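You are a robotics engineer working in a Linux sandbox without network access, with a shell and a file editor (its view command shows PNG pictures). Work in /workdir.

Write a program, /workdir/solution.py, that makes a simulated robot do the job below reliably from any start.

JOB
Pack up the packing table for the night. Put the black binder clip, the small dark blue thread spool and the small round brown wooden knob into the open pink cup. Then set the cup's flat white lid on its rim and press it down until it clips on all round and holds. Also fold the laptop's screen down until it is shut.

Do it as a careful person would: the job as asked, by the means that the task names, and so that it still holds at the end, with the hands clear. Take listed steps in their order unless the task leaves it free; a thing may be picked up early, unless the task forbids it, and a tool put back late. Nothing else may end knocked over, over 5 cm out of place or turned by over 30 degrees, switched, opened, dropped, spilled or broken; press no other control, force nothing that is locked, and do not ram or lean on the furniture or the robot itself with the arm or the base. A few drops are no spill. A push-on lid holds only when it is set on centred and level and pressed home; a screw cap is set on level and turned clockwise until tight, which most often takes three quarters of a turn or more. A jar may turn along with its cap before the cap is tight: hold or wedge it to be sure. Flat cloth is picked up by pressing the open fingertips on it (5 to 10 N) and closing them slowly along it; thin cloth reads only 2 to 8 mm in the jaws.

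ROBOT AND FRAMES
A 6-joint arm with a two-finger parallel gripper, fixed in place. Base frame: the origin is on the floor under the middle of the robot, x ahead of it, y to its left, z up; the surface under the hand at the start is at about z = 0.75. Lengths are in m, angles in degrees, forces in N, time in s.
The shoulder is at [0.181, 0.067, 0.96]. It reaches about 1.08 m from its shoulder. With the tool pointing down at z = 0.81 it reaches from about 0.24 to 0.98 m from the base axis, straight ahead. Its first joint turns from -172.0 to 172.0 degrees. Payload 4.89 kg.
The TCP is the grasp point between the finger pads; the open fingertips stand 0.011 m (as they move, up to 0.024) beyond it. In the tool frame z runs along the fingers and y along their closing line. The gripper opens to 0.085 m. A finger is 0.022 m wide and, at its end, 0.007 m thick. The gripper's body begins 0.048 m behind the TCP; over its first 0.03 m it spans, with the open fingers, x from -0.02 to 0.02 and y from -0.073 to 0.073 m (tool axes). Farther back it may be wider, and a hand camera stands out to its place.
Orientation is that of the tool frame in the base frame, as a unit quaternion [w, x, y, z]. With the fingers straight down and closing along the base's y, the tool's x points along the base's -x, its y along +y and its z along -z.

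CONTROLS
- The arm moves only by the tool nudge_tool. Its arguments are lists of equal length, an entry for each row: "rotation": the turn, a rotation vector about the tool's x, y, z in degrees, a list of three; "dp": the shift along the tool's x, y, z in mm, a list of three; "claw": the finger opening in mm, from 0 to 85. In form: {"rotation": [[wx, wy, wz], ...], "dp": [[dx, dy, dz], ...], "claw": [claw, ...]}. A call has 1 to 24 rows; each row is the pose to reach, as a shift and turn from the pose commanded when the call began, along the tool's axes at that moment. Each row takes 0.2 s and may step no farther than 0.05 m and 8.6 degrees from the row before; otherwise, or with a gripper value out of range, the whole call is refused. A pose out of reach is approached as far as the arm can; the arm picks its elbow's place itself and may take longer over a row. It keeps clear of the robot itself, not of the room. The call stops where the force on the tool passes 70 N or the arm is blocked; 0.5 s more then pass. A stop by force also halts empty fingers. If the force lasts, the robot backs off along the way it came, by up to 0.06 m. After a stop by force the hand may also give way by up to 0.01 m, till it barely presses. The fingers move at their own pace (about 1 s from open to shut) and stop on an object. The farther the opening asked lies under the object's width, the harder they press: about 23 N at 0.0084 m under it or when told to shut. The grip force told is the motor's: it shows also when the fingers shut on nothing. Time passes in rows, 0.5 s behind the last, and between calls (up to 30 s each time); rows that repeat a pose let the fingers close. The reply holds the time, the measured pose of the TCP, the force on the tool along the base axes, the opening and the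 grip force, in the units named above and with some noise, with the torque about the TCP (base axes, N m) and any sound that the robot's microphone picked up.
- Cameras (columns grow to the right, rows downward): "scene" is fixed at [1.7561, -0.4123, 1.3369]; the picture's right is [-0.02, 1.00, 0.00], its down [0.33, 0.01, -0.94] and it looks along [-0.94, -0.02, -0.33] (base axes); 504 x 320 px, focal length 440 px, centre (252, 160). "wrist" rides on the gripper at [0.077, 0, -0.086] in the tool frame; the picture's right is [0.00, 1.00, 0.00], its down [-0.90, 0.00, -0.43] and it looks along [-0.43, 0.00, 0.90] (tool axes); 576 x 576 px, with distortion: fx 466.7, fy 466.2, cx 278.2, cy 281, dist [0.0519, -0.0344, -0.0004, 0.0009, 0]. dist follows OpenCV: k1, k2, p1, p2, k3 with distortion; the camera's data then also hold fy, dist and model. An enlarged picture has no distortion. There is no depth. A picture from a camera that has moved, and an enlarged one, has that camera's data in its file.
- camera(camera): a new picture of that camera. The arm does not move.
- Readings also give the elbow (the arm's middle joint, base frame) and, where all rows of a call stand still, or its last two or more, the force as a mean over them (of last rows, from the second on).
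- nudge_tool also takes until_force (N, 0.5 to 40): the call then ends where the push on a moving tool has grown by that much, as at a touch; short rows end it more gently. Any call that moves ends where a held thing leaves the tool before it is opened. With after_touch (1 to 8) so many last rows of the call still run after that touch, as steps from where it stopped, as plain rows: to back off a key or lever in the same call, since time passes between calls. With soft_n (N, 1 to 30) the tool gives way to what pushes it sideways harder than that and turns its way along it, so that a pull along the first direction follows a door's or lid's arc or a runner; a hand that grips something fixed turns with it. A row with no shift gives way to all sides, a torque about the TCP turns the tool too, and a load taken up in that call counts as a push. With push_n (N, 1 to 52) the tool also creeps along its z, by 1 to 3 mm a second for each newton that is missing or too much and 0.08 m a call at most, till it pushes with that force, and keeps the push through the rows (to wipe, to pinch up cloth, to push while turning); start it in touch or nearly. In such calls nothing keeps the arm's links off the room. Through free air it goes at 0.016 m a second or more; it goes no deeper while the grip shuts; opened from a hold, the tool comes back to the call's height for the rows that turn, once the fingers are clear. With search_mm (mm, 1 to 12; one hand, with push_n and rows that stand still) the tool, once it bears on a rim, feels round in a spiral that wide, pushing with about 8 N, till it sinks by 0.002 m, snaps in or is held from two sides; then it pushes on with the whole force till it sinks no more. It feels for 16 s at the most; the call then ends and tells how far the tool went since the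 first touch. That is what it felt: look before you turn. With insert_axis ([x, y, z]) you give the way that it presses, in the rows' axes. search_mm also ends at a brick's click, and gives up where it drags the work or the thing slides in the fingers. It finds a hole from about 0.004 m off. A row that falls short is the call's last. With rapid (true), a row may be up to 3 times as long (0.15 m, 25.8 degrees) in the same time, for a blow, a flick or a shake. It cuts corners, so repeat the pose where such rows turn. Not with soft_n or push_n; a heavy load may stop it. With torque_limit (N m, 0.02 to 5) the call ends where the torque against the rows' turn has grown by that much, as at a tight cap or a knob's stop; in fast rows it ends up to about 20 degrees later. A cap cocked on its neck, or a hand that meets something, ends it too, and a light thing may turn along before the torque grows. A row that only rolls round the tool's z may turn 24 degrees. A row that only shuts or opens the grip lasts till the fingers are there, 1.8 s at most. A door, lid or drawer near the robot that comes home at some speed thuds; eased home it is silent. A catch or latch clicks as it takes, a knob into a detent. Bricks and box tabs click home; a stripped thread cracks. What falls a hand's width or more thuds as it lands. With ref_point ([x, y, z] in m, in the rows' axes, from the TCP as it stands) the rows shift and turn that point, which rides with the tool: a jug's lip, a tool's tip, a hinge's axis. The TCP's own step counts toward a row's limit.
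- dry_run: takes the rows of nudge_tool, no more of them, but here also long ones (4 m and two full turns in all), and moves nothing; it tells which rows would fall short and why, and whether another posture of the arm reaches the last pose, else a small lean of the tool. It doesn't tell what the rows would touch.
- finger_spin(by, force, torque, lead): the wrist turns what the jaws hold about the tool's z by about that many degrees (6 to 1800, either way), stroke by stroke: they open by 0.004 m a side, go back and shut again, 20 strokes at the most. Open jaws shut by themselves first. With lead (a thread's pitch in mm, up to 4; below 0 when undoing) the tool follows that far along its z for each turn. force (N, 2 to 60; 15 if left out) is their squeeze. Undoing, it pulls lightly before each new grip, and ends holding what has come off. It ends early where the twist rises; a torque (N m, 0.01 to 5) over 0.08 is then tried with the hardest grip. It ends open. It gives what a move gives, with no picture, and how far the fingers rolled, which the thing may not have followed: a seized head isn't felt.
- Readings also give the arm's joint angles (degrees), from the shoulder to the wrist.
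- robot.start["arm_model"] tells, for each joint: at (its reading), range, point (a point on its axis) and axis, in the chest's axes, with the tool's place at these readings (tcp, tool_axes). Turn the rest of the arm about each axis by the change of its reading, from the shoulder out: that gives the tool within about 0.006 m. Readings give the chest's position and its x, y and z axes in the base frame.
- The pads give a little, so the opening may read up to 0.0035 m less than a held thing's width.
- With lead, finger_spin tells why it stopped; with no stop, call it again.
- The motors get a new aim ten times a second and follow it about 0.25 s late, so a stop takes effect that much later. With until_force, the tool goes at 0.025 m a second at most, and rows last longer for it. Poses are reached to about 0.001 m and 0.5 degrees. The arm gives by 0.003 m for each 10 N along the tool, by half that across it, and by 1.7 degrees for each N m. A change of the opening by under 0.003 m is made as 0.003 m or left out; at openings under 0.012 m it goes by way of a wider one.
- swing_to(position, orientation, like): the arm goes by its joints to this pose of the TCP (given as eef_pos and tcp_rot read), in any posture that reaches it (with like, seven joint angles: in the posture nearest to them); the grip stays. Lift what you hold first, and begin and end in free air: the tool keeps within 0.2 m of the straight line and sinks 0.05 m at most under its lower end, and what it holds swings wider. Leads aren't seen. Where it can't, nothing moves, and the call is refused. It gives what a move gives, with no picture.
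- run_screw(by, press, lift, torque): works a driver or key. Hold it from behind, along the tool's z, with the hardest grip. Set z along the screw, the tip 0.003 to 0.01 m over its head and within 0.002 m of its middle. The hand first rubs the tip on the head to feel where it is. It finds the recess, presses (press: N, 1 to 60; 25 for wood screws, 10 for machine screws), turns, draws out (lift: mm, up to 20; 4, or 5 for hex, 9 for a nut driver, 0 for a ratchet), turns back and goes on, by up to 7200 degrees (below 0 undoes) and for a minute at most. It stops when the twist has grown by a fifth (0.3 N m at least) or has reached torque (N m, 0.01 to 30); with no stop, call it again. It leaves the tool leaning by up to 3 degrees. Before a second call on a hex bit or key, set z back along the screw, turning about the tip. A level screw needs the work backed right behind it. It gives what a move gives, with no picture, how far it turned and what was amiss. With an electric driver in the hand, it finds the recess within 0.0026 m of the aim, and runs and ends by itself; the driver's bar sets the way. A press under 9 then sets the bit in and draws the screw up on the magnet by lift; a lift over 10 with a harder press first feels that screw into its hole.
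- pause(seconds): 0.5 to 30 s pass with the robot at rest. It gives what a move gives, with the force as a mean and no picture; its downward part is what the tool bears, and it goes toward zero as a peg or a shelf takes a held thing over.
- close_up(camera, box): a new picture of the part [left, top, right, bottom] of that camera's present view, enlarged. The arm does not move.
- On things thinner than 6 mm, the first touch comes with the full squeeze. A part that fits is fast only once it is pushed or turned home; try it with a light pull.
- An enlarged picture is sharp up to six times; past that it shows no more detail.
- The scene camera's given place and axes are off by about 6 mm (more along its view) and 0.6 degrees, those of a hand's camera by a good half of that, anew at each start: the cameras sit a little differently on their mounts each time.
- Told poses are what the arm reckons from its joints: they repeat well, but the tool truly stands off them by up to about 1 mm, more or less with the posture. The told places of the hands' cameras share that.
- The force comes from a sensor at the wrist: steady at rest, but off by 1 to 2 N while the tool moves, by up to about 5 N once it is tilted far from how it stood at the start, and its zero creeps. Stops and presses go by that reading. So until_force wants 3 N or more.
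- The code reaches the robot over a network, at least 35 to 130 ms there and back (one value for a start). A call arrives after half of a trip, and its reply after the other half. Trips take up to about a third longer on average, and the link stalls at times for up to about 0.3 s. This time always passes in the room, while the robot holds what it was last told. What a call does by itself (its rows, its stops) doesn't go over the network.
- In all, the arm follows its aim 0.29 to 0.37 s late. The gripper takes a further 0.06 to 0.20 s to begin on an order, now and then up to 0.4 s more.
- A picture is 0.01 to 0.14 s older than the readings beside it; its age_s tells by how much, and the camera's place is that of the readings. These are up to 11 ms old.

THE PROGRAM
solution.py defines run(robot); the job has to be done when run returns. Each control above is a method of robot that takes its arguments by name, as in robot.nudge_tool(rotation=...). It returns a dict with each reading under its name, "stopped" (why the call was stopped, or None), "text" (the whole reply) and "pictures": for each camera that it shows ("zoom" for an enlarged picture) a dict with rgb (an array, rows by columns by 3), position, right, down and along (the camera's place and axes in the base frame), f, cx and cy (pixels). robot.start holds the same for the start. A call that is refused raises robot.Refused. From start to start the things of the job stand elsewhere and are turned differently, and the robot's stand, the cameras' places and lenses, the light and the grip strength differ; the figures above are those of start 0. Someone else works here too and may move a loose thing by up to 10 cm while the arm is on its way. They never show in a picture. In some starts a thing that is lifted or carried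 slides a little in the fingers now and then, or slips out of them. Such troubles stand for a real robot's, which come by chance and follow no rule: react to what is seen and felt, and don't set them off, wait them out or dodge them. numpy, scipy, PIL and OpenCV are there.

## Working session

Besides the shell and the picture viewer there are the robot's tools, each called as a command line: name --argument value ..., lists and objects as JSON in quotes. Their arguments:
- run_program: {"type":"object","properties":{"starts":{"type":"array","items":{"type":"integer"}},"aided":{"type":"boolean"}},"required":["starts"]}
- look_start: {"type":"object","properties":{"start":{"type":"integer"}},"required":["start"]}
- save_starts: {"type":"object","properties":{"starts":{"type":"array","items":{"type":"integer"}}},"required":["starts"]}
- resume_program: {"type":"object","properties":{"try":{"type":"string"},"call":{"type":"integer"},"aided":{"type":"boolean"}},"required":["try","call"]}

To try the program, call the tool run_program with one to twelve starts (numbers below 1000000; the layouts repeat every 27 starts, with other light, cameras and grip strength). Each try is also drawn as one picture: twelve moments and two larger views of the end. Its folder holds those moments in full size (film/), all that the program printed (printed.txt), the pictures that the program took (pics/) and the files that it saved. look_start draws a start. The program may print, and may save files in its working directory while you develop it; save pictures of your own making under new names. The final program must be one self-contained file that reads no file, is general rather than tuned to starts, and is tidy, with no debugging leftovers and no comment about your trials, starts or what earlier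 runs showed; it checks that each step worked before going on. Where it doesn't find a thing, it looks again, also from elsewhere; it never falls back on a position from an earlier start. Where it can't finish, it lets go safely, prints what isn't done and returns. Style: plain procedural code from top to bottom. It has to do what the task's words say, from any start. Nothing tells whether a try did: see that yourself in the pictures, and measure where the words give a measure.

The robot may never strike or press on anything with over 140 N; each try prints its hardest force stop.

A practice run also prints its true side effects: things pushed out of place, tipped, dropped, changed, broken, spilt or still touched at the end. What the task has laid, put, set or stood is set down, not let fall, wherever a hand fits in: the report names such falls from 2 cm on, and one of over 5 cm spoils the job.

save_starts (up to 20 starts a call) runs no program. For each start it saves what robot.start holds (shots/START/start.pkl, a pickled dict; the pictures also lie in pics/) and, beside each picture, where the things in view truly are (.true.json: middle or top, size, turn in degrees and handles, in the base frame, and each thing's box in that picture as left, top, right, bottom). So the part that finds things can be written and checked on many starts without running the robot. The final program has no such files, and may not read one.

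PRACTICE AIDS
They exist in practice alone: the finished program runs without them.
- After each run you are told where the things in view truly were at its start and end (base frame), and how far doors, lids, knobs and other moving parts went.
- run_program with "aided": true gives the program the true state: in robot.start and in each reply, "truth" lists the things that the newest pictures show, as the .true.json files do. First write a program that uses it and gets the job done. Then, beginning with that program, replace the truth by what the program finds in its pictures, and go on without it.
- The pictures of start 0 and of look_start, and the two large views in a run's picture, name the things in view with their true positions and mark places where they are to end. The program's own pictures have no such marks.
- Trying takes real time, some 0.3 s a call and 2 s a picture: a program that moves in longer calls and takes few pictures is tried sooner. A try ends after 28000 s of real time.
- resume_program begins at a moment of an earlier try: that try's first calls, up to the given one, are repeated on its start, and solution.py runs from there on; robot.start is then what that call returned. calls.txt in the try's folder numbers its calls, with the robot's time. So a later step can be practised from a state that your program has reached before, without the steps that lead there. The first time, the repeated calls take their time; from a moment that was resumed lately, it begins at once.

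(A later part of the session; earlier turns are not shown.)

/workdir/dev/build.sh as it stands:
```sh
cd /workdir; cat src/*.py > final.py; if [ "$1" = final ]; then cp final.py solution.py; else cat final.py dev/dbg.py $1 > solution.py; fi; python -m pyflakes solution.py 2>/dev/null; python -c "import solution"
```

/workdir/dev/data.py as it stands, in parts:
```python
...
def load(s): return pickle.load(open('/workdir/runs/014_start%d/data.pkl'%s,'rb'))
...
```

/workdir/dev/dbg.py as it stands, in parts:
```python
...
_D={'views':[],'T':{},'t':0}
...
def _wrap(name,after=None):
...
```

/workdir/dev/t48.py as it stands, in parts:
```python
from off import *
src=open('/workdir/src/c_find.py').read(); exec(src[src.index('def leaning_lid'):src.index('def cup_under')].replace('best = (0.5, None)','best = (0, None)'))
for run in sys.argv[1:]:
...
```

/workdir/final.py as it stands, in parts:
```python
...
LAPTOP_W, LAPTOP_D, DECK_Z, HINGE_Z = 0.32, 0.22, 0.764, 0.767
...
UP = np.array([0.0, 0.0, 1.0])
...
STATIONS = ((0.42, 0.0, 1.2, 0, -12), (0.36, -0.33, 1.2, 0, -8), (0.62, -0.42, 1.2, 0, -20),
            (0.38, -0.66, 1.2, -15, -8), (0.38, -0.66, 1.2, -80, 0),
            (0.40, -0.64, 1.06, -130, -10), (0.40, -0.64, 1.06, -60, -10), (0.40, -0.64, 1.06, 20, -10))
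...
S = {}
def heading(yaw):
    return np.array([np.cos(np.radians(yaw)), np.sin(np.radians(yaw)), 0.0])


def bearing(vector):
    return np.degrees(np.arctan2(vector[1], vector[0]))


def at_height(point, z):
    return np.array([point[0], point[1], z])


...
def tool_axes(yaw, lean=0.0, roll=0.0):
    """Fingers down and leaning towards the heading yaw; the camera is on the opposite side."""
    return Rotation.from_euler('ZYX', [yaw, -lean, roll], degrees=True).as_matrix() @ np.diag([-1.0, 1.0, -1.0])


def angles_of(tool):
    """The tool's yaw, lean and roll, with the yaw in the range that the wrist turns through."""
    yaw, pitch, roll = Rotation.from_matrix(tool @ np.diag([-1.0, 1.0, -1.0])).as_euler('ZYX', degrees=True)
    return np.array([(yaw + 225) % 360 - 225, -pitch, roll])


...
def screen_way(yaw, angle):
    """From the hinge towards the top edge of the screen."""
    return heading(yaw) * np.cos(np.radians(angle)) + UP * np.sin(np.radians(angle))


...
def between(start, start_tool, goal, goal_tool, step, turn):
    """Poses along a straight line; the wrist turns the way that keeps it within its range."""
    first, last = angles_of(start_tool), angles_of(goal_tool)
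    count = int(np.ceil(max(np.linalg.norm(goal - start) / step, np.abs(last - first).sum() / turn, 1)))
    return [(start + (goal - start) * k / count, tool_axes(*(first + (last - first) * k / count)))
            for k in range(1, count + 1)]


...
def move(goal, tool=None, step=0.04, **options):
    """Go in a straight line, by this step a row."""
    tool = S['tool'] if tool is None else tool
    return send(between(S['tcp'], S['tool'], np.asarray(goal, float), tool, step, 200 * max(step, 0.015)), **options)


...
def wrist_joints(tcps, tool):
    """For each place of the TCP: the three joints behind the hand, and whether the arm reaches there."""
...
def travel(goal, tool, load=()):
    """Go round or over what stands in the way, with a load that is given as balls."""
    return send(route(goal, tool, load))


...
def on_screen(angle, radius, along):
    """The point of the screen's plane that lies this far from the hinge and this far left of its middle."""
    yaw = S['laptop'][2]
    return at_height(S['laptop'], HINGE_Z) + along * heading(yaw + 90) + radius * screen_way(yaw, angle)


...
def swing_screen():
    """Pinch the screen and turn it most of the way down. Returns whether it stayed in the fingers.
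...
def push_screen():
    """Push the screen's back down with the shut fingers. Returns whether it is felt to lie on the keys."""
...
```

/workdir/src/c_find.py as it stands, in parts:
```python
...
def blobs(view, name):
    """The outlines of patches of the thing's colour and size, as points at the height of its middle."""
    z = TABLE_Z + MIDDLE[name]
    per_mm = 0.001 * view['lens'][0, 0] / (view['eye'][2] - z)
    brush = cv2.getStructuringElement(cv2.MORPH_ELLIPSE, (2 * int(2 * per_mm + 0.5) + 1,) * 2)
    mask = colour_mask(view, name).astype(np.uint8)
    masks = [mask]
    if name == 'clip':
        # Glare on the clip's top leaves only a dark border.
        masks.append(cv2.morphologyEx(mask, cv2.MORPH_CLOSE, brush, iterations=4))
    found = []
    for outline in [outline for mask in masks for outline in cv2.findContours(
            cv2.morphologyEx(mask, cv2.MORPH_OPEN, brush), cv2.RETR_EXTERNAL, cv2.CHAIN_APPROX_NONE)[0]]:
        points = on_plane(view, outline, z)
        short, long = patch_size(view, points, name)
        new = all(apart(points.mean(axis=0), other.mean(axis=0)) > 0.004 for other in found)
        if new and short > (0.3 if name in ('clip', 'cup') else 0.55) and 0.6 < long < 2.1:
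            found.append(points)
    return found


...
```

View /tmp/m1.png

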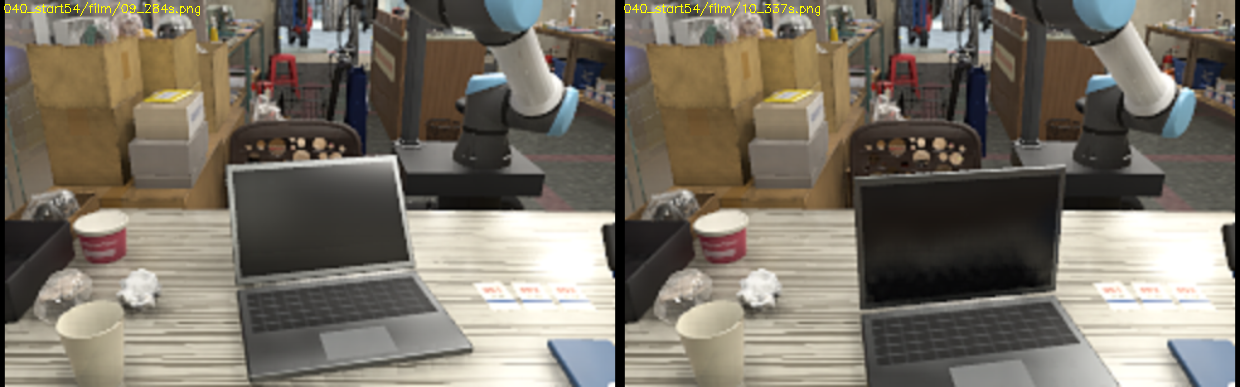

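View /tmp/m.png

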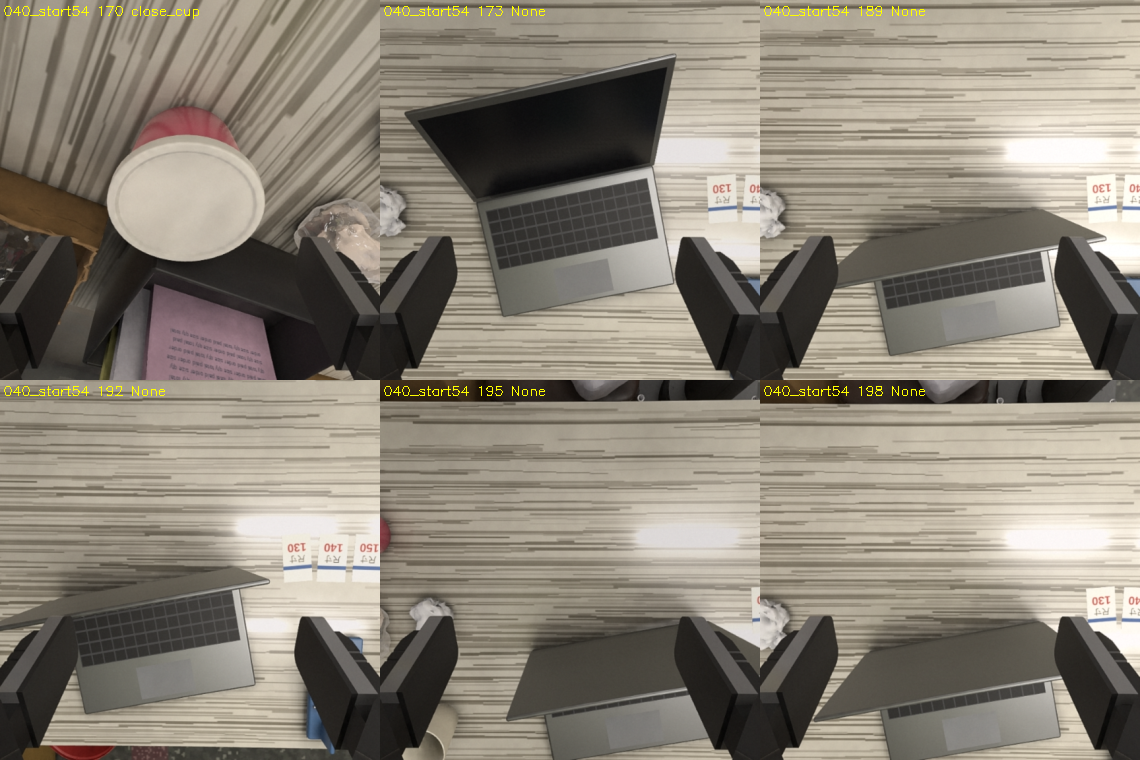

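```bash
cd /workdir && python - <<'E'
import re
p='src/c_find.py'; s=open(p).read()
s=s.replace("""        if new and short > (0.3 if name in ('clip', 'cup') else 0.55) and 0.6 < long < 2.1:
""","""        least = {'cup': (0.15, 0.25), 'clip': (0.3, 0.6)}.get(name, (0.55, 0.6))
        if new and short > least[0] and least[1] < long < 2.1:
""")
open(p,'w').write(s)
E
cat dev/x_lap.py; grep -l "swing\|laptop" runs/*/printed.txt | head -40 | tr '\n' ' '; ls runs | tr '\n' ' '
```

```text
def _truth():
    r=S['robot']._r.camera(camera='scene'); L=[t for t in r['truth'] if t['name']=='laptop lid'][0]
    o=np.array(L['pivot']); _D.setdefault('o',o)
    return '%.1f %s %.2f'%(L['now'],np.round(1000*(o-_D['o'])).astype(int).tolist(),L['axis'][0])
_send=send
def send(poses,**k):
    r=_send(poses,**k)
    if _D.get('tag')=='swing_screen' and S['claw']==0 and len(poses)>1: print('   F',np.round(S['force']).astype(int).tolist(),S['width'],end=';')
    return r
_wrap('swing_screen',lambda a,r: print('swung',S['laptop'][3],_truth()))
_wrap('push_screen',lambda a,r: print('pushed',r,_truth()))
def _run(robot):
    S.clear()
    S.update(robot=robot, claw=85.0, mount=np.zeros(8), at={}, fallen=set(), laptop=None, room=np.ones((1, 1)), handles_ahead=1)
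    note(robot.start)
    S['camera_place'] = S['tool'].T @ (np.array(robot.start['pictures']['wrist']['position']) - S['tcp'])
    survey(); print(S['laptop'],_truth())
    print(shut_laptop())
runs/002_start5/printed.txt runs/012_start0/printed.txt runs/016_start0/printed.txt runs/016_start1/printed.txt runs/016_start12/printed.txt runs/016_start4/printed.txt runs/017_start1/printed.txt runs/019_start1/printed.txt runs/019_start13/printed.txt runs/019_start39/printed.txt runs/020_start1/printed.txt runs/020_start12/printed.txt runs/020_start29/printed.txt runs/020_start32/printed.txt runs/020_start35/printed.txt runs/020_start4/printed.txt runs/024_start12/printed.txt runs/024_start29/printed.txt runs/024_start33/printed.txt runs/024_start35/printed.txt runs/024_start36/printed.txt runs/024_start4/printed.txt runs/031_start27/printed.txt runs/031_start28/printed.txt runs/031_start30/printed.txt runs/031_start31/printed.txt runs/031_start32/printed.txt runs/031_start34/printed.txt runs/031_start37/printed.txt runs/031_start38/printed.txt runs/040_start30/printed.txt runs/040_start32/printed.txt runs/040_start34/printed.txt runs/040_start37/printed.txt runs/040_start38/printed.txt runs/040_start39/printed.txt runs/040_start40/printed.txt runs/040_start41/printed.txt runs/040_start42/printed.txt runs/040_start54/printed.txt 002_start5 003_start5 004_start5 005_start0 006_start4 007_start0 007_start4 008_start10 009_start0 009_start13 009_start2 009_start3 009_start6 009_start8 010_start0 010_start2 010_start3 010_start8 011_start0 011_start13 011_start3 011_start6 011_start8 012_start0 013_start0 013_start13 013_start4 014_start1 014_start10 014_start12 014_start14 014_start15 014_start30 014_start31 014_start33 014_start40 014_start5 014_start7 014_start9 015_start1 015_start12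 015_start6 016_start0 016_start1 016_start12 016_start4 017_start1 018_start0 018_start1 018_start28 019_start1 019_start13 019_start39 020_start1 020_start12 020_start29 020_start32 020_start35 020_start4 021_start1 021_start30 022_start1 023_start1 023_start31 024_start12 024_start29 024_start33 024_start35 024_start36 024_start4 025_start33 026_start33 027_start33 028_start1 028_start12 028_start33 029_start1 030_start1 030_start12 031_start27 031_start28 031_start30 031_start31 031_start32 031_start34 031_start37 031_start38 032_start30 033_start37 034_start1 034_start32 035_start0 035_start1 036_start1 036_start32 036_start7 037_start37 038_start11 038_start5 038_start6 038_start7 039_start11 039_start7 040_start30 040_start32 040_start34 040_start37 040_start38 040_start39 040_start40 040_start41 040_start42 040_start54 
```

```bash
cd /workdir && cat > dev/x_lap2.py <<'E'
def _lt():
    r=S['robot']._r.camera(camera='scene'); return [t for t in r['truth'] if t['name']=='laptop lid'][0]
def _truth():
    L=_lt(); o=np.array(L['pivot']); _D.setdefault('o',o)
    return '%.1f %s %.2f'%(L['now'],np.round(1000*(o-_D['o'])).astype(int).tolist(),L['axis'][0])
_note=note
def note(r):
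    S['torque']=np.array(r['ft_torque']); S['ff']=r['finger_force']; return _note(r)
def _hinge():
    "torque on the tool about the hinge; forward force; upward force"
    yaw=S['laptop'][2]; side=heading(yaw+90); arm=S['tcp']-at_height(S['laptop'],HINGE_Z)
    return 'Th %.2f Ttcp %.2f Ffwd %.1f Fup %.1f'%((S['torque']+np.cross(arm,S['force']))@side,S['torque']@side,S['force']@heading(yaw),S['force'][2])
_send=send
def send(poses,**k):
    r=_send(poses,**k)
    if _D.get('tag')=='swing_screen' and S['claw']==0 and len(poses)>1:
        d=S['tcp']-at_height(S['laptop'],HINGE_Z)
        print('  hand %.0f'%np.degrees(np.arctan2(d[2],d@heading(S['laptop'][2]))),_hinge(),'w',S['width'],'ff',S['ff'],'|',_truth())
    return r
_wrap('push_screen',lambda a,r: print('pushed',r,_truth()))
def _begin(robot):
    S.clear()
    S.update(robot=robot, claw=85.0, mount=np.zeros(8), at={}, fallen=set(), laptop=None, room=np.ones((1, 1)), handles_ahead=1, front_edge=0.1)
    note(robot.start)
    S['camera_place'] = S['tool'].T @ (np.array(robot.start['pictures']['wrist']['position']) - S['tcp'])
    L=_lt(); ax=np.array(L['axis']); yaw=(bearing(ax)-90+90)%180-90
    S['laptop']=np.array([L['pivot'][0],L['pivot'][1],yaw,L['now']]); print(S['laptop'],_truth())
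    x,y,z,yaw,lean=STATIONS[2]; travel(np.array([x,y,z]),tool_axes(yaw,lean))
def _run(robot):
    _begin(robot)
    swing_screen()
E
sh dev/build.sh dev/x_lap2.py; python - <<'E'
import json,glob
for t in json.load(open('/workdir/shots/0/pics/000_scene.true.json')) if glob.glob('/workdir/shots/0/pics/000_scene.true.json') else []:
    if 'laptop' in str(t): print(t)
E
ls shots | head -30; ls shots/0 shots/0/pics
```

```text
0
1
10
11
12
13
14
15
2
3
4
5
6
7
8
9
shots/0:
pics
start.pkl

shots/0/pics:
000_scene.json
000_scene.png
000_scene.true.json
000_wrist.json
000_wrist.png
000_wrist.true.json
```

run_program --starts '[54,30,55,56]' --aided true

```text
start 54: the program ran to its end; ended at 37 s after 23 calls; force stops 0; side effects: laptop was pushed out of place; picture: runs/041_start54/film.png
truly, at the start (base frame, m): binder clip middle [0.376, -0.229, 0.758], turned -110.0 degrees; dessert cup middle [0.513, -0.846, 0.785], turned 92.0 degrees; thread spool middle [0.485, -0.159, 0.765], turned 65.0 degrees; drawer knob middle [0.52, -0.728, 0.762], turned 84.0 degrees; laptop lid middle [0.557, -0.437, 0.853], turned to 128.0 degrees (shut 0.0, open 135.0); lid middle [0.42, -0.68, 0.755], turned 180.0 degrees
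truly, at the end (base frame, m): dessert cup middle [0.513, -0.846, 0.785], turned 92.0 degrees; thread spool middle [0.485, -0.159, 0.765], turned 65.0 degrees; drawer knob middle [0.52, -0.728, 0.762], turned 84.0 degrees; laptop lid middle [0.693, -0.408, 0.877], turned to 92.4 degrees (shut 0.0, open 135.0); laptop middle [0.805, -0.388, 0.757], turned 100.0 degrees; swing tag middle [0.65, -0.14, 0.75], turned -85.0 degrees; tag punch lever middle [0.879, -0.07, 0.886], turned to -0.0 degrees (shut 0.0, open 48.0); swing tag middle [0.65, -0.078, 0.75], turned -91.0 degrees; swing tag middle [0.65, -0.016, 0.75], turned -92.0 degrees; tag punch middle [0.885, -0.07, 0.779], turned -90.0 degrees
truly, parts that move: laptop lid turns from 0 (shut) to 135 (open) degrees: 128 at the start, 92.4 to 128 on the way, 92.4 at the end; tag punch lever turns from 0 (shut) to 48 (open) degrees: -0 at the start, -0 to -0 on the way, -0 at the end
[  0.624       -0.422       12.09475708 128.        ] 128.0 [0, 0, 0] 0.21
  hand 126 Th -1.96 Ttcp -1.20 Ffwd -4.1 Fup -1.5 w 0.0137 ff 19.3 | 127.8 [2, -1, 3] 0.21
  hand 114 Th -1.84 Ttcp -1.08 Ffwd -3.7 Fup -2.0 w 0.0238 ff 16.0 | 123.2 [19, 3, 8] 0.20
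  hand 103 Th -1.48 Ttcp -0.74 Ffwd -3.6 Fup -2.3 w 0.0313 ff 13.6 | 122.5 [47, 9, 14] 0.19
  hand 90 Th -2.01 Ttcp -1.27 Ffwd -4.1 Fup -0.5 w 0.0356 ff 16.2 | 117.2 [72, 13, 11] 0.19
  hand 79 Th -2.77 Ttcp -1.01 Ffwd -7.1 Fup 13.3 w 0.0367 ff 15.6 | 102.5 [72, 13, 0] 0.19
  ! 11 swing_screen stopped in row 6: the held thing left th  [0.6675, -0.3017, 0.9456] w 0.0454
  hand 69 Th -2.76 Ttcp -0.35 Ffwd -7.7 Fup 15.3 w 0.0454 ff 11.6 | 93.3 [73, 14, 0] 0.18
  hand 69 Th -3.73 Ttcp -0.31 Ffwd -8.1 Fup 28.6 w 0.0346 ff 12.8 | 92.6 [74, 14, 0] 0.18
  14 swing_screen False [-78, 0, 3] w 0.0446
t 37.1 cpu 1 calls 14 pics 0

start 30: the program ran to its end; ended at 38 s after 26 calls; force stops 0; side effects: none; picture: runs/041_start30/film.png
truly, at the start (base frame, m): binder clip middle [0.334, -0.012, 0.758], turned 109.0 degrees; dessert cup middle [0.554, -0.788, 0.785], turned 178.0 degrees; thread spool middle [0.451, -0.464, 0.765], turned -95.0 degrees; laptop lid middle [0.557, -0.437, 0.853], turned to 128.0 degrees (shut 0.0, open 135.0); swing tag middle [0.65, -0.14, 0.75], turned -85.0 degrees; laptop middle [0.73, -0.4, 0.757], turned 102.0 degrees; swing tag middle [0.65, -0.078, 0.75], turned -91.0 degrees; tag punch lever middle [0.879, -0.07, 0.886], turned to -0.0 degrees (shut 0.0, open 48.0); swing tag middle [0.65, -0.016, 0.75], turned -92.0 degrees
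truly, at the end (base frame, m): binder clip middle [0.334, -0.012, 0.758], turned 109.0 degrees; dessert cup middle [0.554, -0.788, 0.785], turned 178.0 degrees; thread spool middle [0.451, -0.464, 0.765], turned -95.0 degrees; laptop lid middle [0.68, -0.41, 0.853], turned to 50.4 degrees (shut 0.0, open 135.0); laptop middle [0.718, -0.401, 0.757], turned 104.0 degrees; tag punch lever middle [0.879, -0.07, 0.886], turned to -0.0 degrees (shut 0.0, open 48.0); swing tag middle [0.65, -0.14, 0.75], turned -85.0 degrees; swing tag middle [0.65, -0.078, 0.75], turned -91.0 degrees; tag punch middle [0.885, -0.07, 0.779], turned -90.0 degrees; swing tag middle [0.65, -0.016, 0.75], turned -92.0 degrees; snap press lever middle [0.801, 0.12, 1.1], turned to -0.0 degrees (shut 0.0, open 55.0); snap press ram middle [0.83, 0.12, 0.888], slid to -0.0 (shut 0.0, open 0.06)
truly, parts that move: laptop lid turns from 0 (shut) to 135 (open) degrees: 128 at the start, 50.4 to 128 on the way, 50.4 at the end; tag punch lever turns from 0 (shut) to 48 (open) degrees: -0 at the start, -0 to -0 on the way, -0 at the end; snap press ram slides from 0 (shut) to 60 (open) mm: -0 at the start, -0 to -0 on the way, -0 at the end; snap press lever turns from 0 (shut) to 55 (open) degrees: -0 at the start, -0 to -0 on the way, -0 at the end
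[  0.624       -0.423       12.09475708 128.        ] 128.0 [0, 0, 0] 0.21
  hand 126 Th -1.09 Ttcp -1.64 Ffwd 2.8 Fup 1.3 w 0.01 ff 32.7 | 125.3 [-2, 0, 0] 0.21
  hand 114 Th -1.04 Ttcp -1.30 Ffwd -1.9 Fup 7.7 w 0.0144 ff 31.5 | 113.4 [-2, 0, 0] 0.21
  hand 102 Th -1.54 Ttcp -1.42 Ffwd -2.9 Fup 10.4 w 0.014 ff 32.0 | 101.2 [-3, 0, 0] 0.21
  hand 90 Th -1.67 Ttcp -1.49 Ffwd -1.0 Fup 5.3 w 0.014 ff 31.5 | 89.1 [-3, 0, 0] 0.21
  hand 78 Th -1.59 Ttcp -1.56 Ffwd -1.2 Fup -4.8 w 0.0132 ff 31.3 | 77.0 [-4, 0, 1] 0.21
  hand 66 Th -1.58 Ttcp -1.51 Ffwd -2.4 Fup -4.5 w 0.0132 ff 32.4 | 65.4 [-4, 0, 3] 0.21
  hand 54 Th -1.46 Ttcp -1.49 Ffwd -3.4 Fup -4.9 w 0.0132 ff 32.4 | 52.9 [-4, 0, 0] 0.21
  hand 55 Th 0.82 Ttcp 0.32 Ffwd -2.0 Fup -7.8 w 0.006 ff 34.6 | 50.4 [-11, -4, 0] 0.24
  16 swing_screen True [-79, 0, -10] w 0.0448
t 38.1 cpu 1 calls 16 pics 0

start 55: the program ran to its end; ended at 38 s after 26 calls; force stops 0; side effects: none; picture: runs/041_start55/film.png
truly, at the start (base frame, m): binder clip middle [0.504, -0.077, 0.758], turned -174.0 degrees; dessert cup middle [0.532, -0.802, 0.785], turned 97.0 degrees; thread spool middle [0.476, -0.469, 0.765], turned -106.0 degrees; drawer knob middle [0.324, -0.892, 0.762], turned 29.0 degrees; laptop lid middle [0.557, -0.487, 0.853], turned to 128.0 degrees (shut 0.0, open 135.0); snap press lever middle [0.801, 0.07, 1.1], turned to -0.0 degrees (shut 0.0, open 55.0)
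truly, at the end (base frame, m): binder clip middle [0.504, -0.077, 0.758], turned -174.0 degrees; dessert cup middle [0.532, -0.802, 0.785], turned 97.0 degrees; thread spool middle [0.476, -0.469, 0.765], turned -106.0 degrees; drawer knob middle [0.324, -0.892, 0.762], turned 29.0 degrees; laptop lid middle [0.687, -0.457, 0.856], turned to 53.3 degrees (shut 0.0, open 135.0); laptop middle [0.73, -0.448, 0.757], turned 102.0 degrees; tag punch lever middle [0.879, -0.12, 0.886], turned to -0.0 degrees (shut 0.0, open 48.0); swing tag middle [0.65, -0.19, 0.75], turned -85.0 degrees; swing tag middle [0.65, -0.128, 0.75], turned -91.0 degrees; tag punch middle [0.885, -0.12, 0.779], turned -90.0 degrees; swing tag middle [0.65, -0.066, 0.75], turned -92.0 degrees; snap press lever middle [0.801, 0.07, 1.1], turned to -0.0 degrees (shut 0.0, open 55.0); snap press ram middle [0.83, 0.07, 0.888], slid to -0.0 (shut 0.0, open 0.06)
truly, parts that move: laptop lid turns from 0 (shut) to 135 (open) degrees: 128 at the start, 53.3 to 128 on the way, 53.3 at the end; snap press lever turns from 0 (shut) to 55 (open) degrees: -0 at the start, -0 to -0 on the way, -0 at the end; tag punch lever turns from 0 (shut) to 48 (open) degrees: -0 at the start, -0 to -0 on the way, -0 at the end; snap press ram slides from 0 (shut) to 60 (open) mm: -0 at the start, -0 to -0 on the way, -0 at the end
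[  0.624       -0.473       12.09475708 128.        ] 128.0 [0, 0, 0] 0.21
  hand 126 Th -2.32 Ttcp -1.67 Ffwd -3.5 Fup -1.2 w 0.0115 ff 27.5 | 127.3 [1, 1, 3] 0.21
  hand 114 Th -2.16 Ttcp -1.40 Ffwd -4.7 Fup 0.2 w 0.0163 ff 26.1 | 114.8 [2, 1, 0] 0.20
  hand 102 Th -2.10 Ttcp -1.23 Ffwd -6.0 Fup 4.8 w 0.0161 ff 26.7 | 103.2 [3, 1, 0] 0.20
  hand 90 Th -2.18 Ttcp -1.24 Ffwd -5.1 Fup 4.1 w 0.0161 ff 26.4 | 90.9 [2, 2, 0] 0.20
  hand 78 Th -1.77 Ttcp -1.17 Ffwd -2.6 Fup 3.4 w 0.0156 ff 26.4 | 79.1 [2, 3, 0] 0.20
  hand 66 Th -1.45 Ttcp -1.03 Ffwd 0.2 Fup 6.0 w 0.0161 ff 26.4 | 67.2 [2, 3, 0] 0.20
  hand 54 Th -0.98 Ttcp -0.90 Ffwd 8.4 Fup 12.3 w 0.0156 ff 26.5 | 55.0 [2, 3, 0] 0.20
  hand 54 Th 0.75 Ttcp -0.05 Ffwd 4.9 Fup -0.7 w 0.006 ff 29.1 | 53.3 [0, 2, 0] 0.21
  16 swing_screen True [-78, 0, -11] w 0.0449
t 38.1 cpu 1 calls 16 pics 0

start 56: the program ran to its end; ended at 40 s after 26 calls; force stops 0; side effects: none; picture: runs/041_start56/film.png
truly, at the start (base frame, m): binder clip middle [0.416, -0.094, 0.758], turned 0.0 degrees; dessert cup middle [0.475, -0.823, 0.785], turned 38.0 degrees; thread spool middle [0.355, -0.22, 0.765], turned -24.0 degrees; drawer knob middle [0.378, -0.859, 0.762], turned 25.0 degrees; laptop lid middle [0.557, -0.437, 0.853], turned to 128.0 degrees (shut 0.0, open 135.0); tape packet middle [-0.04, -0.85, 0.947], turned 172.0 degrees; vest box middle [-0.04, -0.848, 0.897], turned -179.0 degrees
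truly, at the end (base frame, m): binder clip middle [0.416, -0.094, 0.758], turned 0.0 degrees; dessert cup middle [0.475, -0.823, 0.785], turned 38.0 degrees; thread spool middle [0.355, -0.22, 0.765], turned -24.0 degrees; drawer knob middle [0.378, -0.859, 0.762], turned 25.0 degrees; laptop lid middle [0.681, -0.411, 0.854], turned to 51.5 degrees (shut 0.0, open 135.0); laptop middle [0.721, -0.402, 0.757], turned 103.0 degrees; tag punch lever middle [0.879, -0.07, 0.886], turned to -0.0 degrees (shut 0.0, open 48.0); swing tag middle [0.65, -0.14, 0.75], turned -85.0 degrees; swing tag middle [0.65, -0.078, 0.75], turned -91.0 degrees; tag punch middle [0.885, -0.07, 0.779], turned -90.0 degrees; swing tag middle [0.65, -0.016, 0.75], turned -92.0 degrees; snap press lever middle [0.801, 0.12, 1.1], turned to -0.0 degrees (shut 0.0, open 55.0); snap press ram middle [0.83, 0.12, 0.888], slid to -0.0 (shut 0.0, open 0.06)
truly, parts that move: laptop lid turns from 0 (shut) to 135 (open) degrees: 128 at the start, 51.5 to 128 on the way, 51.5 at the end; tag punch lever turns from 0 (shut) to 48 (open) degrees: -0 at the start, -0 to -0 on the way, -0 at the end; snap press ram slides from 0 (shut) to 60 (open) mm: -0 at the start, -0 to -0 on the way, -0 at the end; snap press lever turns from 0 (shut) to 55 (open) degrees: -0 at the start, -0 to -0 on the way, -0 at the end
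[  0.624       -0.423       12.09475708 128.        ] 128.0 [0, 0, 0] 0.21
  hand 126 Th -2.07 Ttcp -1.94 Ffwd -0.1 Fup -1.1 w 0.0103 ff 38.1 | 125.9 [1, -1, 0] 0.21
  hand 114 Th -2.17 Ttcp -1.81 Ffwd -4.5 Fup 5.2 w 0.0156 ff 36.4 | 114.2 [0, -1, 0] 0.21
  hand 102 Th -2.01 Ttcp -1.75 Ffwd -3.1 Fup 7.5 w 0.0149 ff 36.3 | 101.9 [0, -1, 0] 0.21
  hand 90 Th -2.35 Ttcp -1.80 Ffwd -3.0 Fup 3.3 w 0.0144 ff 36.8 | 89.7 [-1, -1, 0] 0.21
  hand 78 Th -2.13 Ttcp -1.88 Ffwd -1.4 Fup 0.2 w 0.0144 ff 36.9 | 78.0 [-1, -1, 2] 0.21
  hand 66 Th -2.30 Ttcp -2.07 Ffwd -1.3 Fup 0.2 w 0.0139 ff 37.2 | 66.2 [-1, -1, 2] 0.21
  hand 54 Th -2.81 Ttcp -2.16 Ffwd -2.8 Fup 2.2 w 0.0139 ff 36.8 | 53.6 [-1, 0, 1] 0.21
  hand 55 Th -0.35 Ttcp -0.56 Ffwd 1.7 Fup 0.3 w 0.006 ff 39.4 | 51.5 [-8, -4, 0] 0.23
  16 swing_screen True [-78, 0, -11] w 0.0449
t 40.3 cpu 1 calls 16 pics 0
```

```bash
cd /workdir && cat > dev/x_fork.py <<'E'
FORK_RADIUS, FORK_DIP, FORK_SLANT = 0.16, 15, 18.4
CAM=1
def fork_pose(angle, radius, depth, slant=FORK_SLANT):
    yaw = S['laptop'][2]
    axes = np.column_stack([screen_way(yaw, angle + 90), screen_way(yaw, angle), -heading(yaw + 90)])
    if np.linalg.det(axes) < 0: axes[:, 1] *= -1; sg=-1
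    else: sg=1
    way, side, face = screen_way(yaw, angle), heading(yaw + 90), screen_way(yaw, angle - 90)
    g, s = np.radians([FORK_DIP, slant])
    z = -np.cos(g) * side - np.sin(g) * way
    y = np.cos(s) * (np.cos(g) * way - np.sin(g) * side) - np.sin(s) * face
    x = np.cross(y, z)
    if (x @ face) * CAM > 0: x, y = -x, -y
    return on_screen(angle, radius, LAPTOP_W / 2) + depth * z, np.column_stack([x, y, z])
def _dry(poses):
    tcp, tool = S['tcp'], S['tool']
    r=S['robot']._r.dry_run(rotation=[Rotation.from_matrix(tool.T @ axes).as_rotvec(degrees=True).tolist() for _, axes in poses],
            dp=[(1000 * tool.T @ (point - tcp)).tolist() for point, _ in poses], claw=[85.]*len(poses))
    return r['text']
def _run(robot):
    global CAM
    _begin(robot)
    for CAM in (1,-1):
        p,t=fork_pose(128,0.16,-0.05,35)
        way=between(S['tcp'],S['tool'],p+0.12*UP,t,0.2,25)+[(p,t)]+[fork_pose(a,0.16,0.012) for a in range(128,45,-10)]
        print(CAM,len(way),angles_of(t),angles_of(way[-1][1]),_dry(way))
        for p,t in way:
            j,ok=wrist_joints(p[None],t); print('  ',np.round(p,3),np.round(j[0],2).tolist(),ok[0]) if CAM==1 else 0
E
sh dev/build.sh "dev/x_lap2.py dev/x_fork.py"
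```

```text
(no output)
```

run_program --starts '[54]' --aided true

```text
start 54: the program ran to its end; ended at 5 s after 5 calls; force stops 0; side effects: none; picture: runs/042_start54/film.png
truly, at the start (base frame, m): binder clip middle [0.376, -0.229, 0.758], turned -110.0 degrees; dessert cup middle [0.513, -0.846, 0.785], turned 92.0 degrees; thread spool middle [0.485, -0.159, 0.765], turned 65.0 degrees; drawer knob middle [0.52, -0.728, 0.762], turned 84.0 degrees; laptop lid middle [0.557, -0.437, 0.853], turned to 128.0 degrees (shut 0.0, open 135.0); lid middle [0.42, -0.68, 0.755], turned 180.0 degrees
truly, at the end (base frame, m): binder clip middle [0.376, -0.229, 0.758], turned -110.0 degrees; dessert cup middle [0.513, -0.846, 0.785], turned 92.0 degrees; thread spool middle [0.485, -0.159, 0.765], turned 65.0 degrees; drawer knob middle [0.52, -0.728, 0.762], turned 84.0 degrees; laptop lid middle [0.557, -0.437, 0.853], turned to 128.0 degrees (shut 0.0, open 135.0)
truly, parts that move: laptop lid turns from 0 (shut) to 135 (open) degrees: 128 at the start, 128 to 128 on the way, 128 at the end
[  0.624       -0.422       12.09475708 128.        ] 128.0 [0, 0, 0] 0.21
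1 17 [-13.90290397  70.20388935 -52.97180854] [  6.96005374 -24.10071878 -77.83617642] would fall short: row 17 (row 17: the arm would meet the robot's body; short by 0.013 m and 5.0 degrees; no clear posture reaches the last pose from here; it does with the tool turned by [5.0, 3.0, -14.0] degrees about the base axes)
   [ 0.596 -0.394  1.171] [[0.63, -0.36, 1.41], [0.55, -0.29, 1.41], [0.46, -0.39, 1.41]] True
   [ 0.576 -0.368  1.146] [[0.56, -0.3, 1.38], [0.49, -0.24, 1.35], [0.39, -0.33, 1.35]] True
   [ 0.556 -0.343  1.122] [[0.49, -0.24, 1.33], [0.43, -0.18, 1.29], [0.34, -0.28, 1.29]] True
   [ 0.536 -0.317  1.097] [[0.44, -0.18, 1.28], [0.39, -0.13, 1.21], [0.3, -0.23, 1.21]] True
   [ 0.516 -0.292  1.073] [[0.41, -0.12, 1.21], [0.37, -0.08, 1.13], [0.28, -0.19, 1.13]] True
   [ 0.496 -0.266  1.048] [[0.39, -0.07, 1.14], [0.36, -0.04, 1.05], [0.28, -0.15, 1.05]] True
   [ 0.476 -0.241  1.023] [[0.39, -0.02, 1.07], [0.37, -0.01, 0.98], [0.3, -0.13, 0.98]] True
   [ 0.476 -0.241  0.903] [[0.39, -0.02, 0.95], [0.37, -0.01, 0.86], [0.3, -0.13, 0.86]] True
   [ 0.498 -0.297  0.891] [[0.41, -0.08, 0.94], [0.39, -0.06, 0.84], [0.32, -0.17, 0.84]] True
   [ 0.521 -0.292  0.906] [[0.44, -0.07, 0.96], [0.42, -0.06, 0.87], [0.35, -0.17, 0.87]] True
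   [ 0.545 -0.287  0.916] [[0.48, -0.06, 0.98], [0.45, -0.05, 0.88], [0.39, -0.17, 0.88]] True
   [ 0.572 -0.281  0.922] [[0.51, -0.05, 0.98], [0.48, -0.04, 0.89], [0.42, -0.16, 0.89]] True
   [ 0.598 -0.276  0.924] [[0.55, -0.05, 0.99], [0.51, -0.03, 0.9], [0.46, -0.16, 0.9]] True
   [ 0.625 -0.27   0.92 ] [[0.59, -0.04, 0.98], [0.54, -0.02, 0.89], [0.5, -0.15, 0.89]] True
   [ 0.65  -0.265  0.912] [[0.62, -0.03, 0.97], [0.57, -0.02, 0.89], [0.53, -0.14, 0.89]] True
   [ 0.674 -0.259  0.9  ] [[0.66, -0.02, 0.95], [0.6, -0.01, 0.87], [0.57, -0.14, 0.87]] True
   [ 0.696 -0.255  0.884] [[0.69, -0.02, 0.93], [0.63, -0.0, 0.85], [0.6, -0.13, 0.85]] True
-1 22 [-193.90290397  -70.20388935   52.97180854] [-173.03994626   24.10071878   77.83617642] would fall short: row 1, 2, 10, 11, 12, 13, 14, 15, 16, 17, 18, 19, 20, 21, 22 (row 1: joint 3 at its end (1 is at the shoulder); short by 0.018 m and 16.0 degrees; no clear posture reaches the last pose from here; it does with the tool turned by [14.0, 2.0, -6.0] degrees about the base axes)
t 4.6 cpu 1 calls 1 pics 0
```

```bash
cd /workdir && cat > dev/x_fork.py <<'E'
FORK_RADIUS, FORK_DIP, FORK_SLANT = 0.16, 15, 18.4
def fork_pose(angle, radius, depth, slant=FORK_SLANT):
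    yaw = S['laptop'][2]
    way, side, face = screen_way(yaw, angle), heading(yaw + 90), screen_way(yaw, angle - 90)
    tool = np.column_stack([-face, np.cross(side, face), -side])
    tool = tool @ Rotation.from_euler('XZ', [-FORK_DIP*SG, (90 - slant)*SZ], degrees=True).as_matrix()
    g, s = np.radians([FORK_DIP, slant])
    z = -np.cos(g) * side - np.sin(g) * way
    y = np.cos(s) * (np.cos(g) * way - np.sin(g) * side) - np.sin(s) * face
    x = np.cross(y, z)
    if (x @ face) > 0: x, y = -x, -y
    return on_screen(angle, radius, LAPTOP_W / 2) + depth * z, np.column_stack([x, y, z])
SG=SZ=1
def swing_screen():
    angle, radius = S['laptop'][3], FORK_RADIUS
    S['claw'] = 85.0
    beside, tool = fork_pose(angle, radius, -0.05, 40)
    r=move(beside + 0.13 * UP, tool) or move(beside, tool) or move(*fork_pose(angle, radius, 0.012, 40), 0.01, until_force=6)
    print(r, _truth())
    move(*fork_pose(angle, radius, 0.012, 24), 0.01)
    send([(S['tcp'], S['tool'])] * 2)
    free = S['force']; print(free,S['torque'],_truth())
    move(*fork_pose(angle, radius, 0.012), 0.01)
    while angle > 58:
        print('  hand %.0f'%angle,_hinge(),np.round(S['force']-free,1),'w',S['width'],'r %.3f'%radius,'|',_truth())
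        arc = angle - np.arange(2, 11, 2)
        r=send([fork_pose(a, radius, 0.012) for a in arc])
        if r: print(r); break
        angle = arc[-1]
        push = (S['force'] - free) @ screen_way(S['laptop'][2], angle)
        radius += np.clip(0.00015 * (push - 6), -0.003, 0.003)
    S['laptop'][3] = angle
    print('end',_hinge(),_truth())
    move(*fork_pose(angle, radius, 0.012, 40), 0.01)
    beside, tool = fork_pose(angle, radius, -0.05, 40)
    move(beside, tool, 0.02); move(beside + 0.15 * UP, tool)
    print('out',_truth())
    return True
def _run(robot):
    _begin(robot)
    swing_screen()
    push_screen()
E
sh dev/build.sh "dev/x_lap2.py dev/x_fork.py"
```

```text
(no output)
```

run_program --starts '[54,56]' --aided true

```text
start 54: the program ran to its end; ended at 61 s after 36 calls; force stops 0; side effects: none; picture: runs/043_start54/film.png
truly, at the start (base frame, m): binder clip middle [0.376, -0.229, 0.758], turned -110.0 degrees; dessert cup middle [0.513, -0.846, 0.785], turned 92.0 degrees; thread spool middle [0.485, -0.159, 0.765], turned 65.0 degrees; drawer knob middle [0.52, -0.728, 0.762], turned 84.0 degrees; laptop lid middle [0.557, -0.437, 0.853], turned to 128.0 degrees (shut 0.0, open 135.0); lid middle [0.42, -0.68, 0.755], turned 180.0 degrees
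truly, at the end (base frame, m): binder clip middle [0.376, -0.229, 0.758], turned -110.0 degrees; dessert cup middle [0.513, -0.846, 0.785], turned 92.0 degrees; thread spool middle [0.485, -0.159, 0.765], turned 65.0 degrees; drawer knob middle [0.52, -0.728, 0.762], turned 84.0 degrees; laptop lid middle [0.732, -0.398, 0.768], turned to -0.0 degrees (shut 0.0, open 135.0); laptop middle [0.73, -0.399, 0.757], turned 102.0 degrees; tag punch lever middle [0.879, -0.07, 0.886], turned to -0.0 degrees (shut 0.0, open 48.0); swing tag middle [0.65, -0.14, 0.75], turned -85.0 degrees; tag punch middle [0.885, -0.07, 0.779], turned -90.0 degrees; swing tag middle [0.65, -0.078, 0.75], turned -91.0 degrees; paper cup middle [0.86, -0.73, 0.798], turned -180.0 degrees; swing tag middle [0.65, -0.016, 0.75], turned -92.0 degrees; crumpled tissue middle [0.672, -0.735, 0.77], turned -160.0 degrees
truly, parts that move: laptop lid turns from 0 (shut) to 135 (open) degrees: 128 at the start, -0 to 128 on the way, -0 at the end; tag punch lever turns from 0 (shut) to 48 (open) degrees: -0 at the start, -0 to -0 on the way, -0 at the end
[  0.624       -0.422       12.09475708 128.        ] 128.0 [0, 0, 0] 0.21
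None 128.0 [0, 0, 0] 0.21
[ 0.4 -0.5  2.8] [ 0.32  0.3  -0.04] 128.0 [0, 0, 0] 0.21
  hand 128 Th -0.18 Ttcp 0.08 Ffwd -3.5 Fup 1.9 [-3.9 -0.1 -0.9] w 0.0853 r 0.160 | 128.0 [1, 0, 0] 0.21
  hand 118 Th -1.56 Ttcp -1.14 Ffwd -4.0 Fup 1.9 [-4.3 -0.4 -0.9] w 0.0857 r 0.159 | 121.4 [6, 0, 4] 0.20
  hand 108 Th -1.69 Ttcp -1.61 Ffwd -3.1 Fup 8.0 [-2.6 -4.1  5.2] w 0.0857 r 0.159 | 108.9 [4, 0, 0] 0.20
  hand 98 Th -1.57 Ttcp -1.76 Ffwd -0.6 Fup 13.4 [ 0.  -4.2 10.6] w 0.0857 r 0.160 | 98.8 [3, 0, 0] 0.20
  hand 88 Th -1.59 Ttcp -2.00 Ffwd 3.2 Fup 15.0 [ 4.5 -6.9 12.2] w 0.0857 r 0.161 | 88.1 [2, 0, 0] 0.21
  hand 78 Th -1.61 Ttcp -1.83 Ffwd 5.5 Fup 18.9 [ 6.4 -4.8 16.1] w 0.0857 r 0.163 | 78.0 [1, 0, 0] 0.21
  hand 68 Th -1.78 Ttcp -1.52 Ffwd 5.1 Fup 16.8 [ 5.7 -3.7 14. ] w 0.0857 r 0.164 | 67.4 [0, 1, 0] 0.21
end Th -1.78 Ttcp -1.37 Ffwd 3.0 Fup 9.7 57.3 [0, 1, 0] 0.21
out 57.3 [0, 1, 0] 0.21
pushed True -0.0 [1, 1, 0] 0.21
t 60.8 cpu 1 calls 22 pics 0

start 56: the program ran to its end; ended at 61 s after 36 calls; force stops 0; side effects: none; picture: runs/043_start56/film.png
truly, at the start (base frame, m): binder clip middle [0.416, -0.094, 0.758], turned 0.0 degrees; dessert cup middle [0.475, -0.823, 0.785], turned 38.0 degrees; thread spool middle [0.355, -0.22, 0.765], turned -24.0 degrees; drawer knob middle [0.378, -0.859, 0.762], turned 25.0 degrees; laptop lid middle [0.557, -0.437, 0.853], turned to 128.0 degrees (shut 0.0, open 135.0); tape packet middle [-0.04, -0.85, 0.947], turned 172.0 degrees; vest box middle [-0.04, -0.848, 0.897], turned -179.0 degrees
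truly, at the end (base frame, m): binder clip middle [0.416, -0.094, 0.758], turned 0.0 degrees; dessert cup middle [0.475, -0.823, 0.785], turned 38.0 degrees; thread spool middle [0.355, -0.22, 0.765], turned -24.0 degrees; drawer knob middle [0.378, -0.859, 0.762], turned 25.0 degrees; laptop lid middle [0.735, -0.397, 0.768], turned to -0.0 degrees (shut 0.0, open 135.0); laptop middle [0.733, -0.398, 0.757], turned 102.0 degrees; tag punch lever middle [0.879, -0.07, 0.886], turned to -0.0 degrees (shut 0.0, open 48.0); swing tag middle [0.65, -0.14, 0.75], turned -85.0 degrees; tag punch middle [0.885, -0.07, 0.779], turned -90.0 degrees; swing tag middle [0.65, -0.078, 0.75], turned -91.0 degrees; paper cup middle [0.86, -0.73, 0.798], turned 180.0 degrees; swing tag middle [0.65, -0.016, 0.75], turned -92.0 degrees; crumpled tissue middle [0.672, -0.735, 0.77], turned -160.0 degrees
truly, parts that move: laptop lid turns from 0 (shut) to 135 (open) degrees: 128 at the start, -0 to 128 on the way, -0 at the end; tag punch lever turns from 0 (shut) to 48 (open) degrees: -0 at the start, -0 to -0 on the way, -0 at the end; snap press ram slides from 0 (shut) to 60 (open) mm: -0 at the start, -0 to -0 on the way, -0 at the end; snap press lever turns from 0 (shut) to 55 (open) degrees: -0 at the start, -0 to -0 on the way, -0 at the end
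[  0.624       -0.423       12.09475708 128.        ] 128.0 [0, 0, 0] 0.21
None 128.0 [0, 0, 0] 0.21
[-6.1  3.8  3.6] [0.33 0.04 0.61] 128.0 [0, 0, 0] 0.21
  hand 128 Th -0.95 Ttcp -0.16 Ffwd -7.1 Fup 0.9 [-1.8 -1.  -2.7] w 0.0852 r 0.160 | 128.0 [0, 0, 0] 0.21
  hand 118 Th -2.71 Ttcp -1.55 Ffwd -10.2 Fup 3.5 [-5.2  0.4 -0.1] w 0.0856 r 0.159 | 122.6 [7, 2, 6] 0.20
  hand 108 Th -2.85 Ttcp -2.32 Ffwd -5.3 Fup 5.4 [ 0.7 -3.8  1.8] w 0.0856 r 0.159 | 109.4 [6, 1, 0] 0.20
  hand 98 Th -3.05 Ttcp -2.70 Ffwd -4.1 Fup 13.8 [ 2.  -4.3 10.2] w 0.0856 r 0.159 | 99.2 [4, 1, 0] 0.20
  hand 88 Th -3.09 Ttcp -3.09 Ffwd 0.9 Fup 22.7 [ 7.6 -6.4 19.1] w 0.0856 r 0.161 | 89.1 [4, 2, 0] 0.20
  hand 78 Th -3.14 Ttcp -2.79 Ffwd 3.1 Fup 24.7 [ 9.8 -6.2 21.1] w 0.0856 r 0.164 | 77.8 [1, 2, 0] 0.21
  hand 68 Th -3.06 Ttcp -2.27 Ffwd 0.3 Fup 14.1 [ 6.  -1.8 10.5] w 0.0852 r 0.165 | 66.3 [-1, 1, 0] 0.22
end Th -3.17 Ttcp -1.58 Ffwd -9.5 Fup 4.2 57.1 [0, 1, 1] 0.22
out 57.1 [0, 2, 0] 0.21
pushed True -0.0 [3, 3, 0] 0.21
t 61.3 cpu 1 calls 22 pics 0
```

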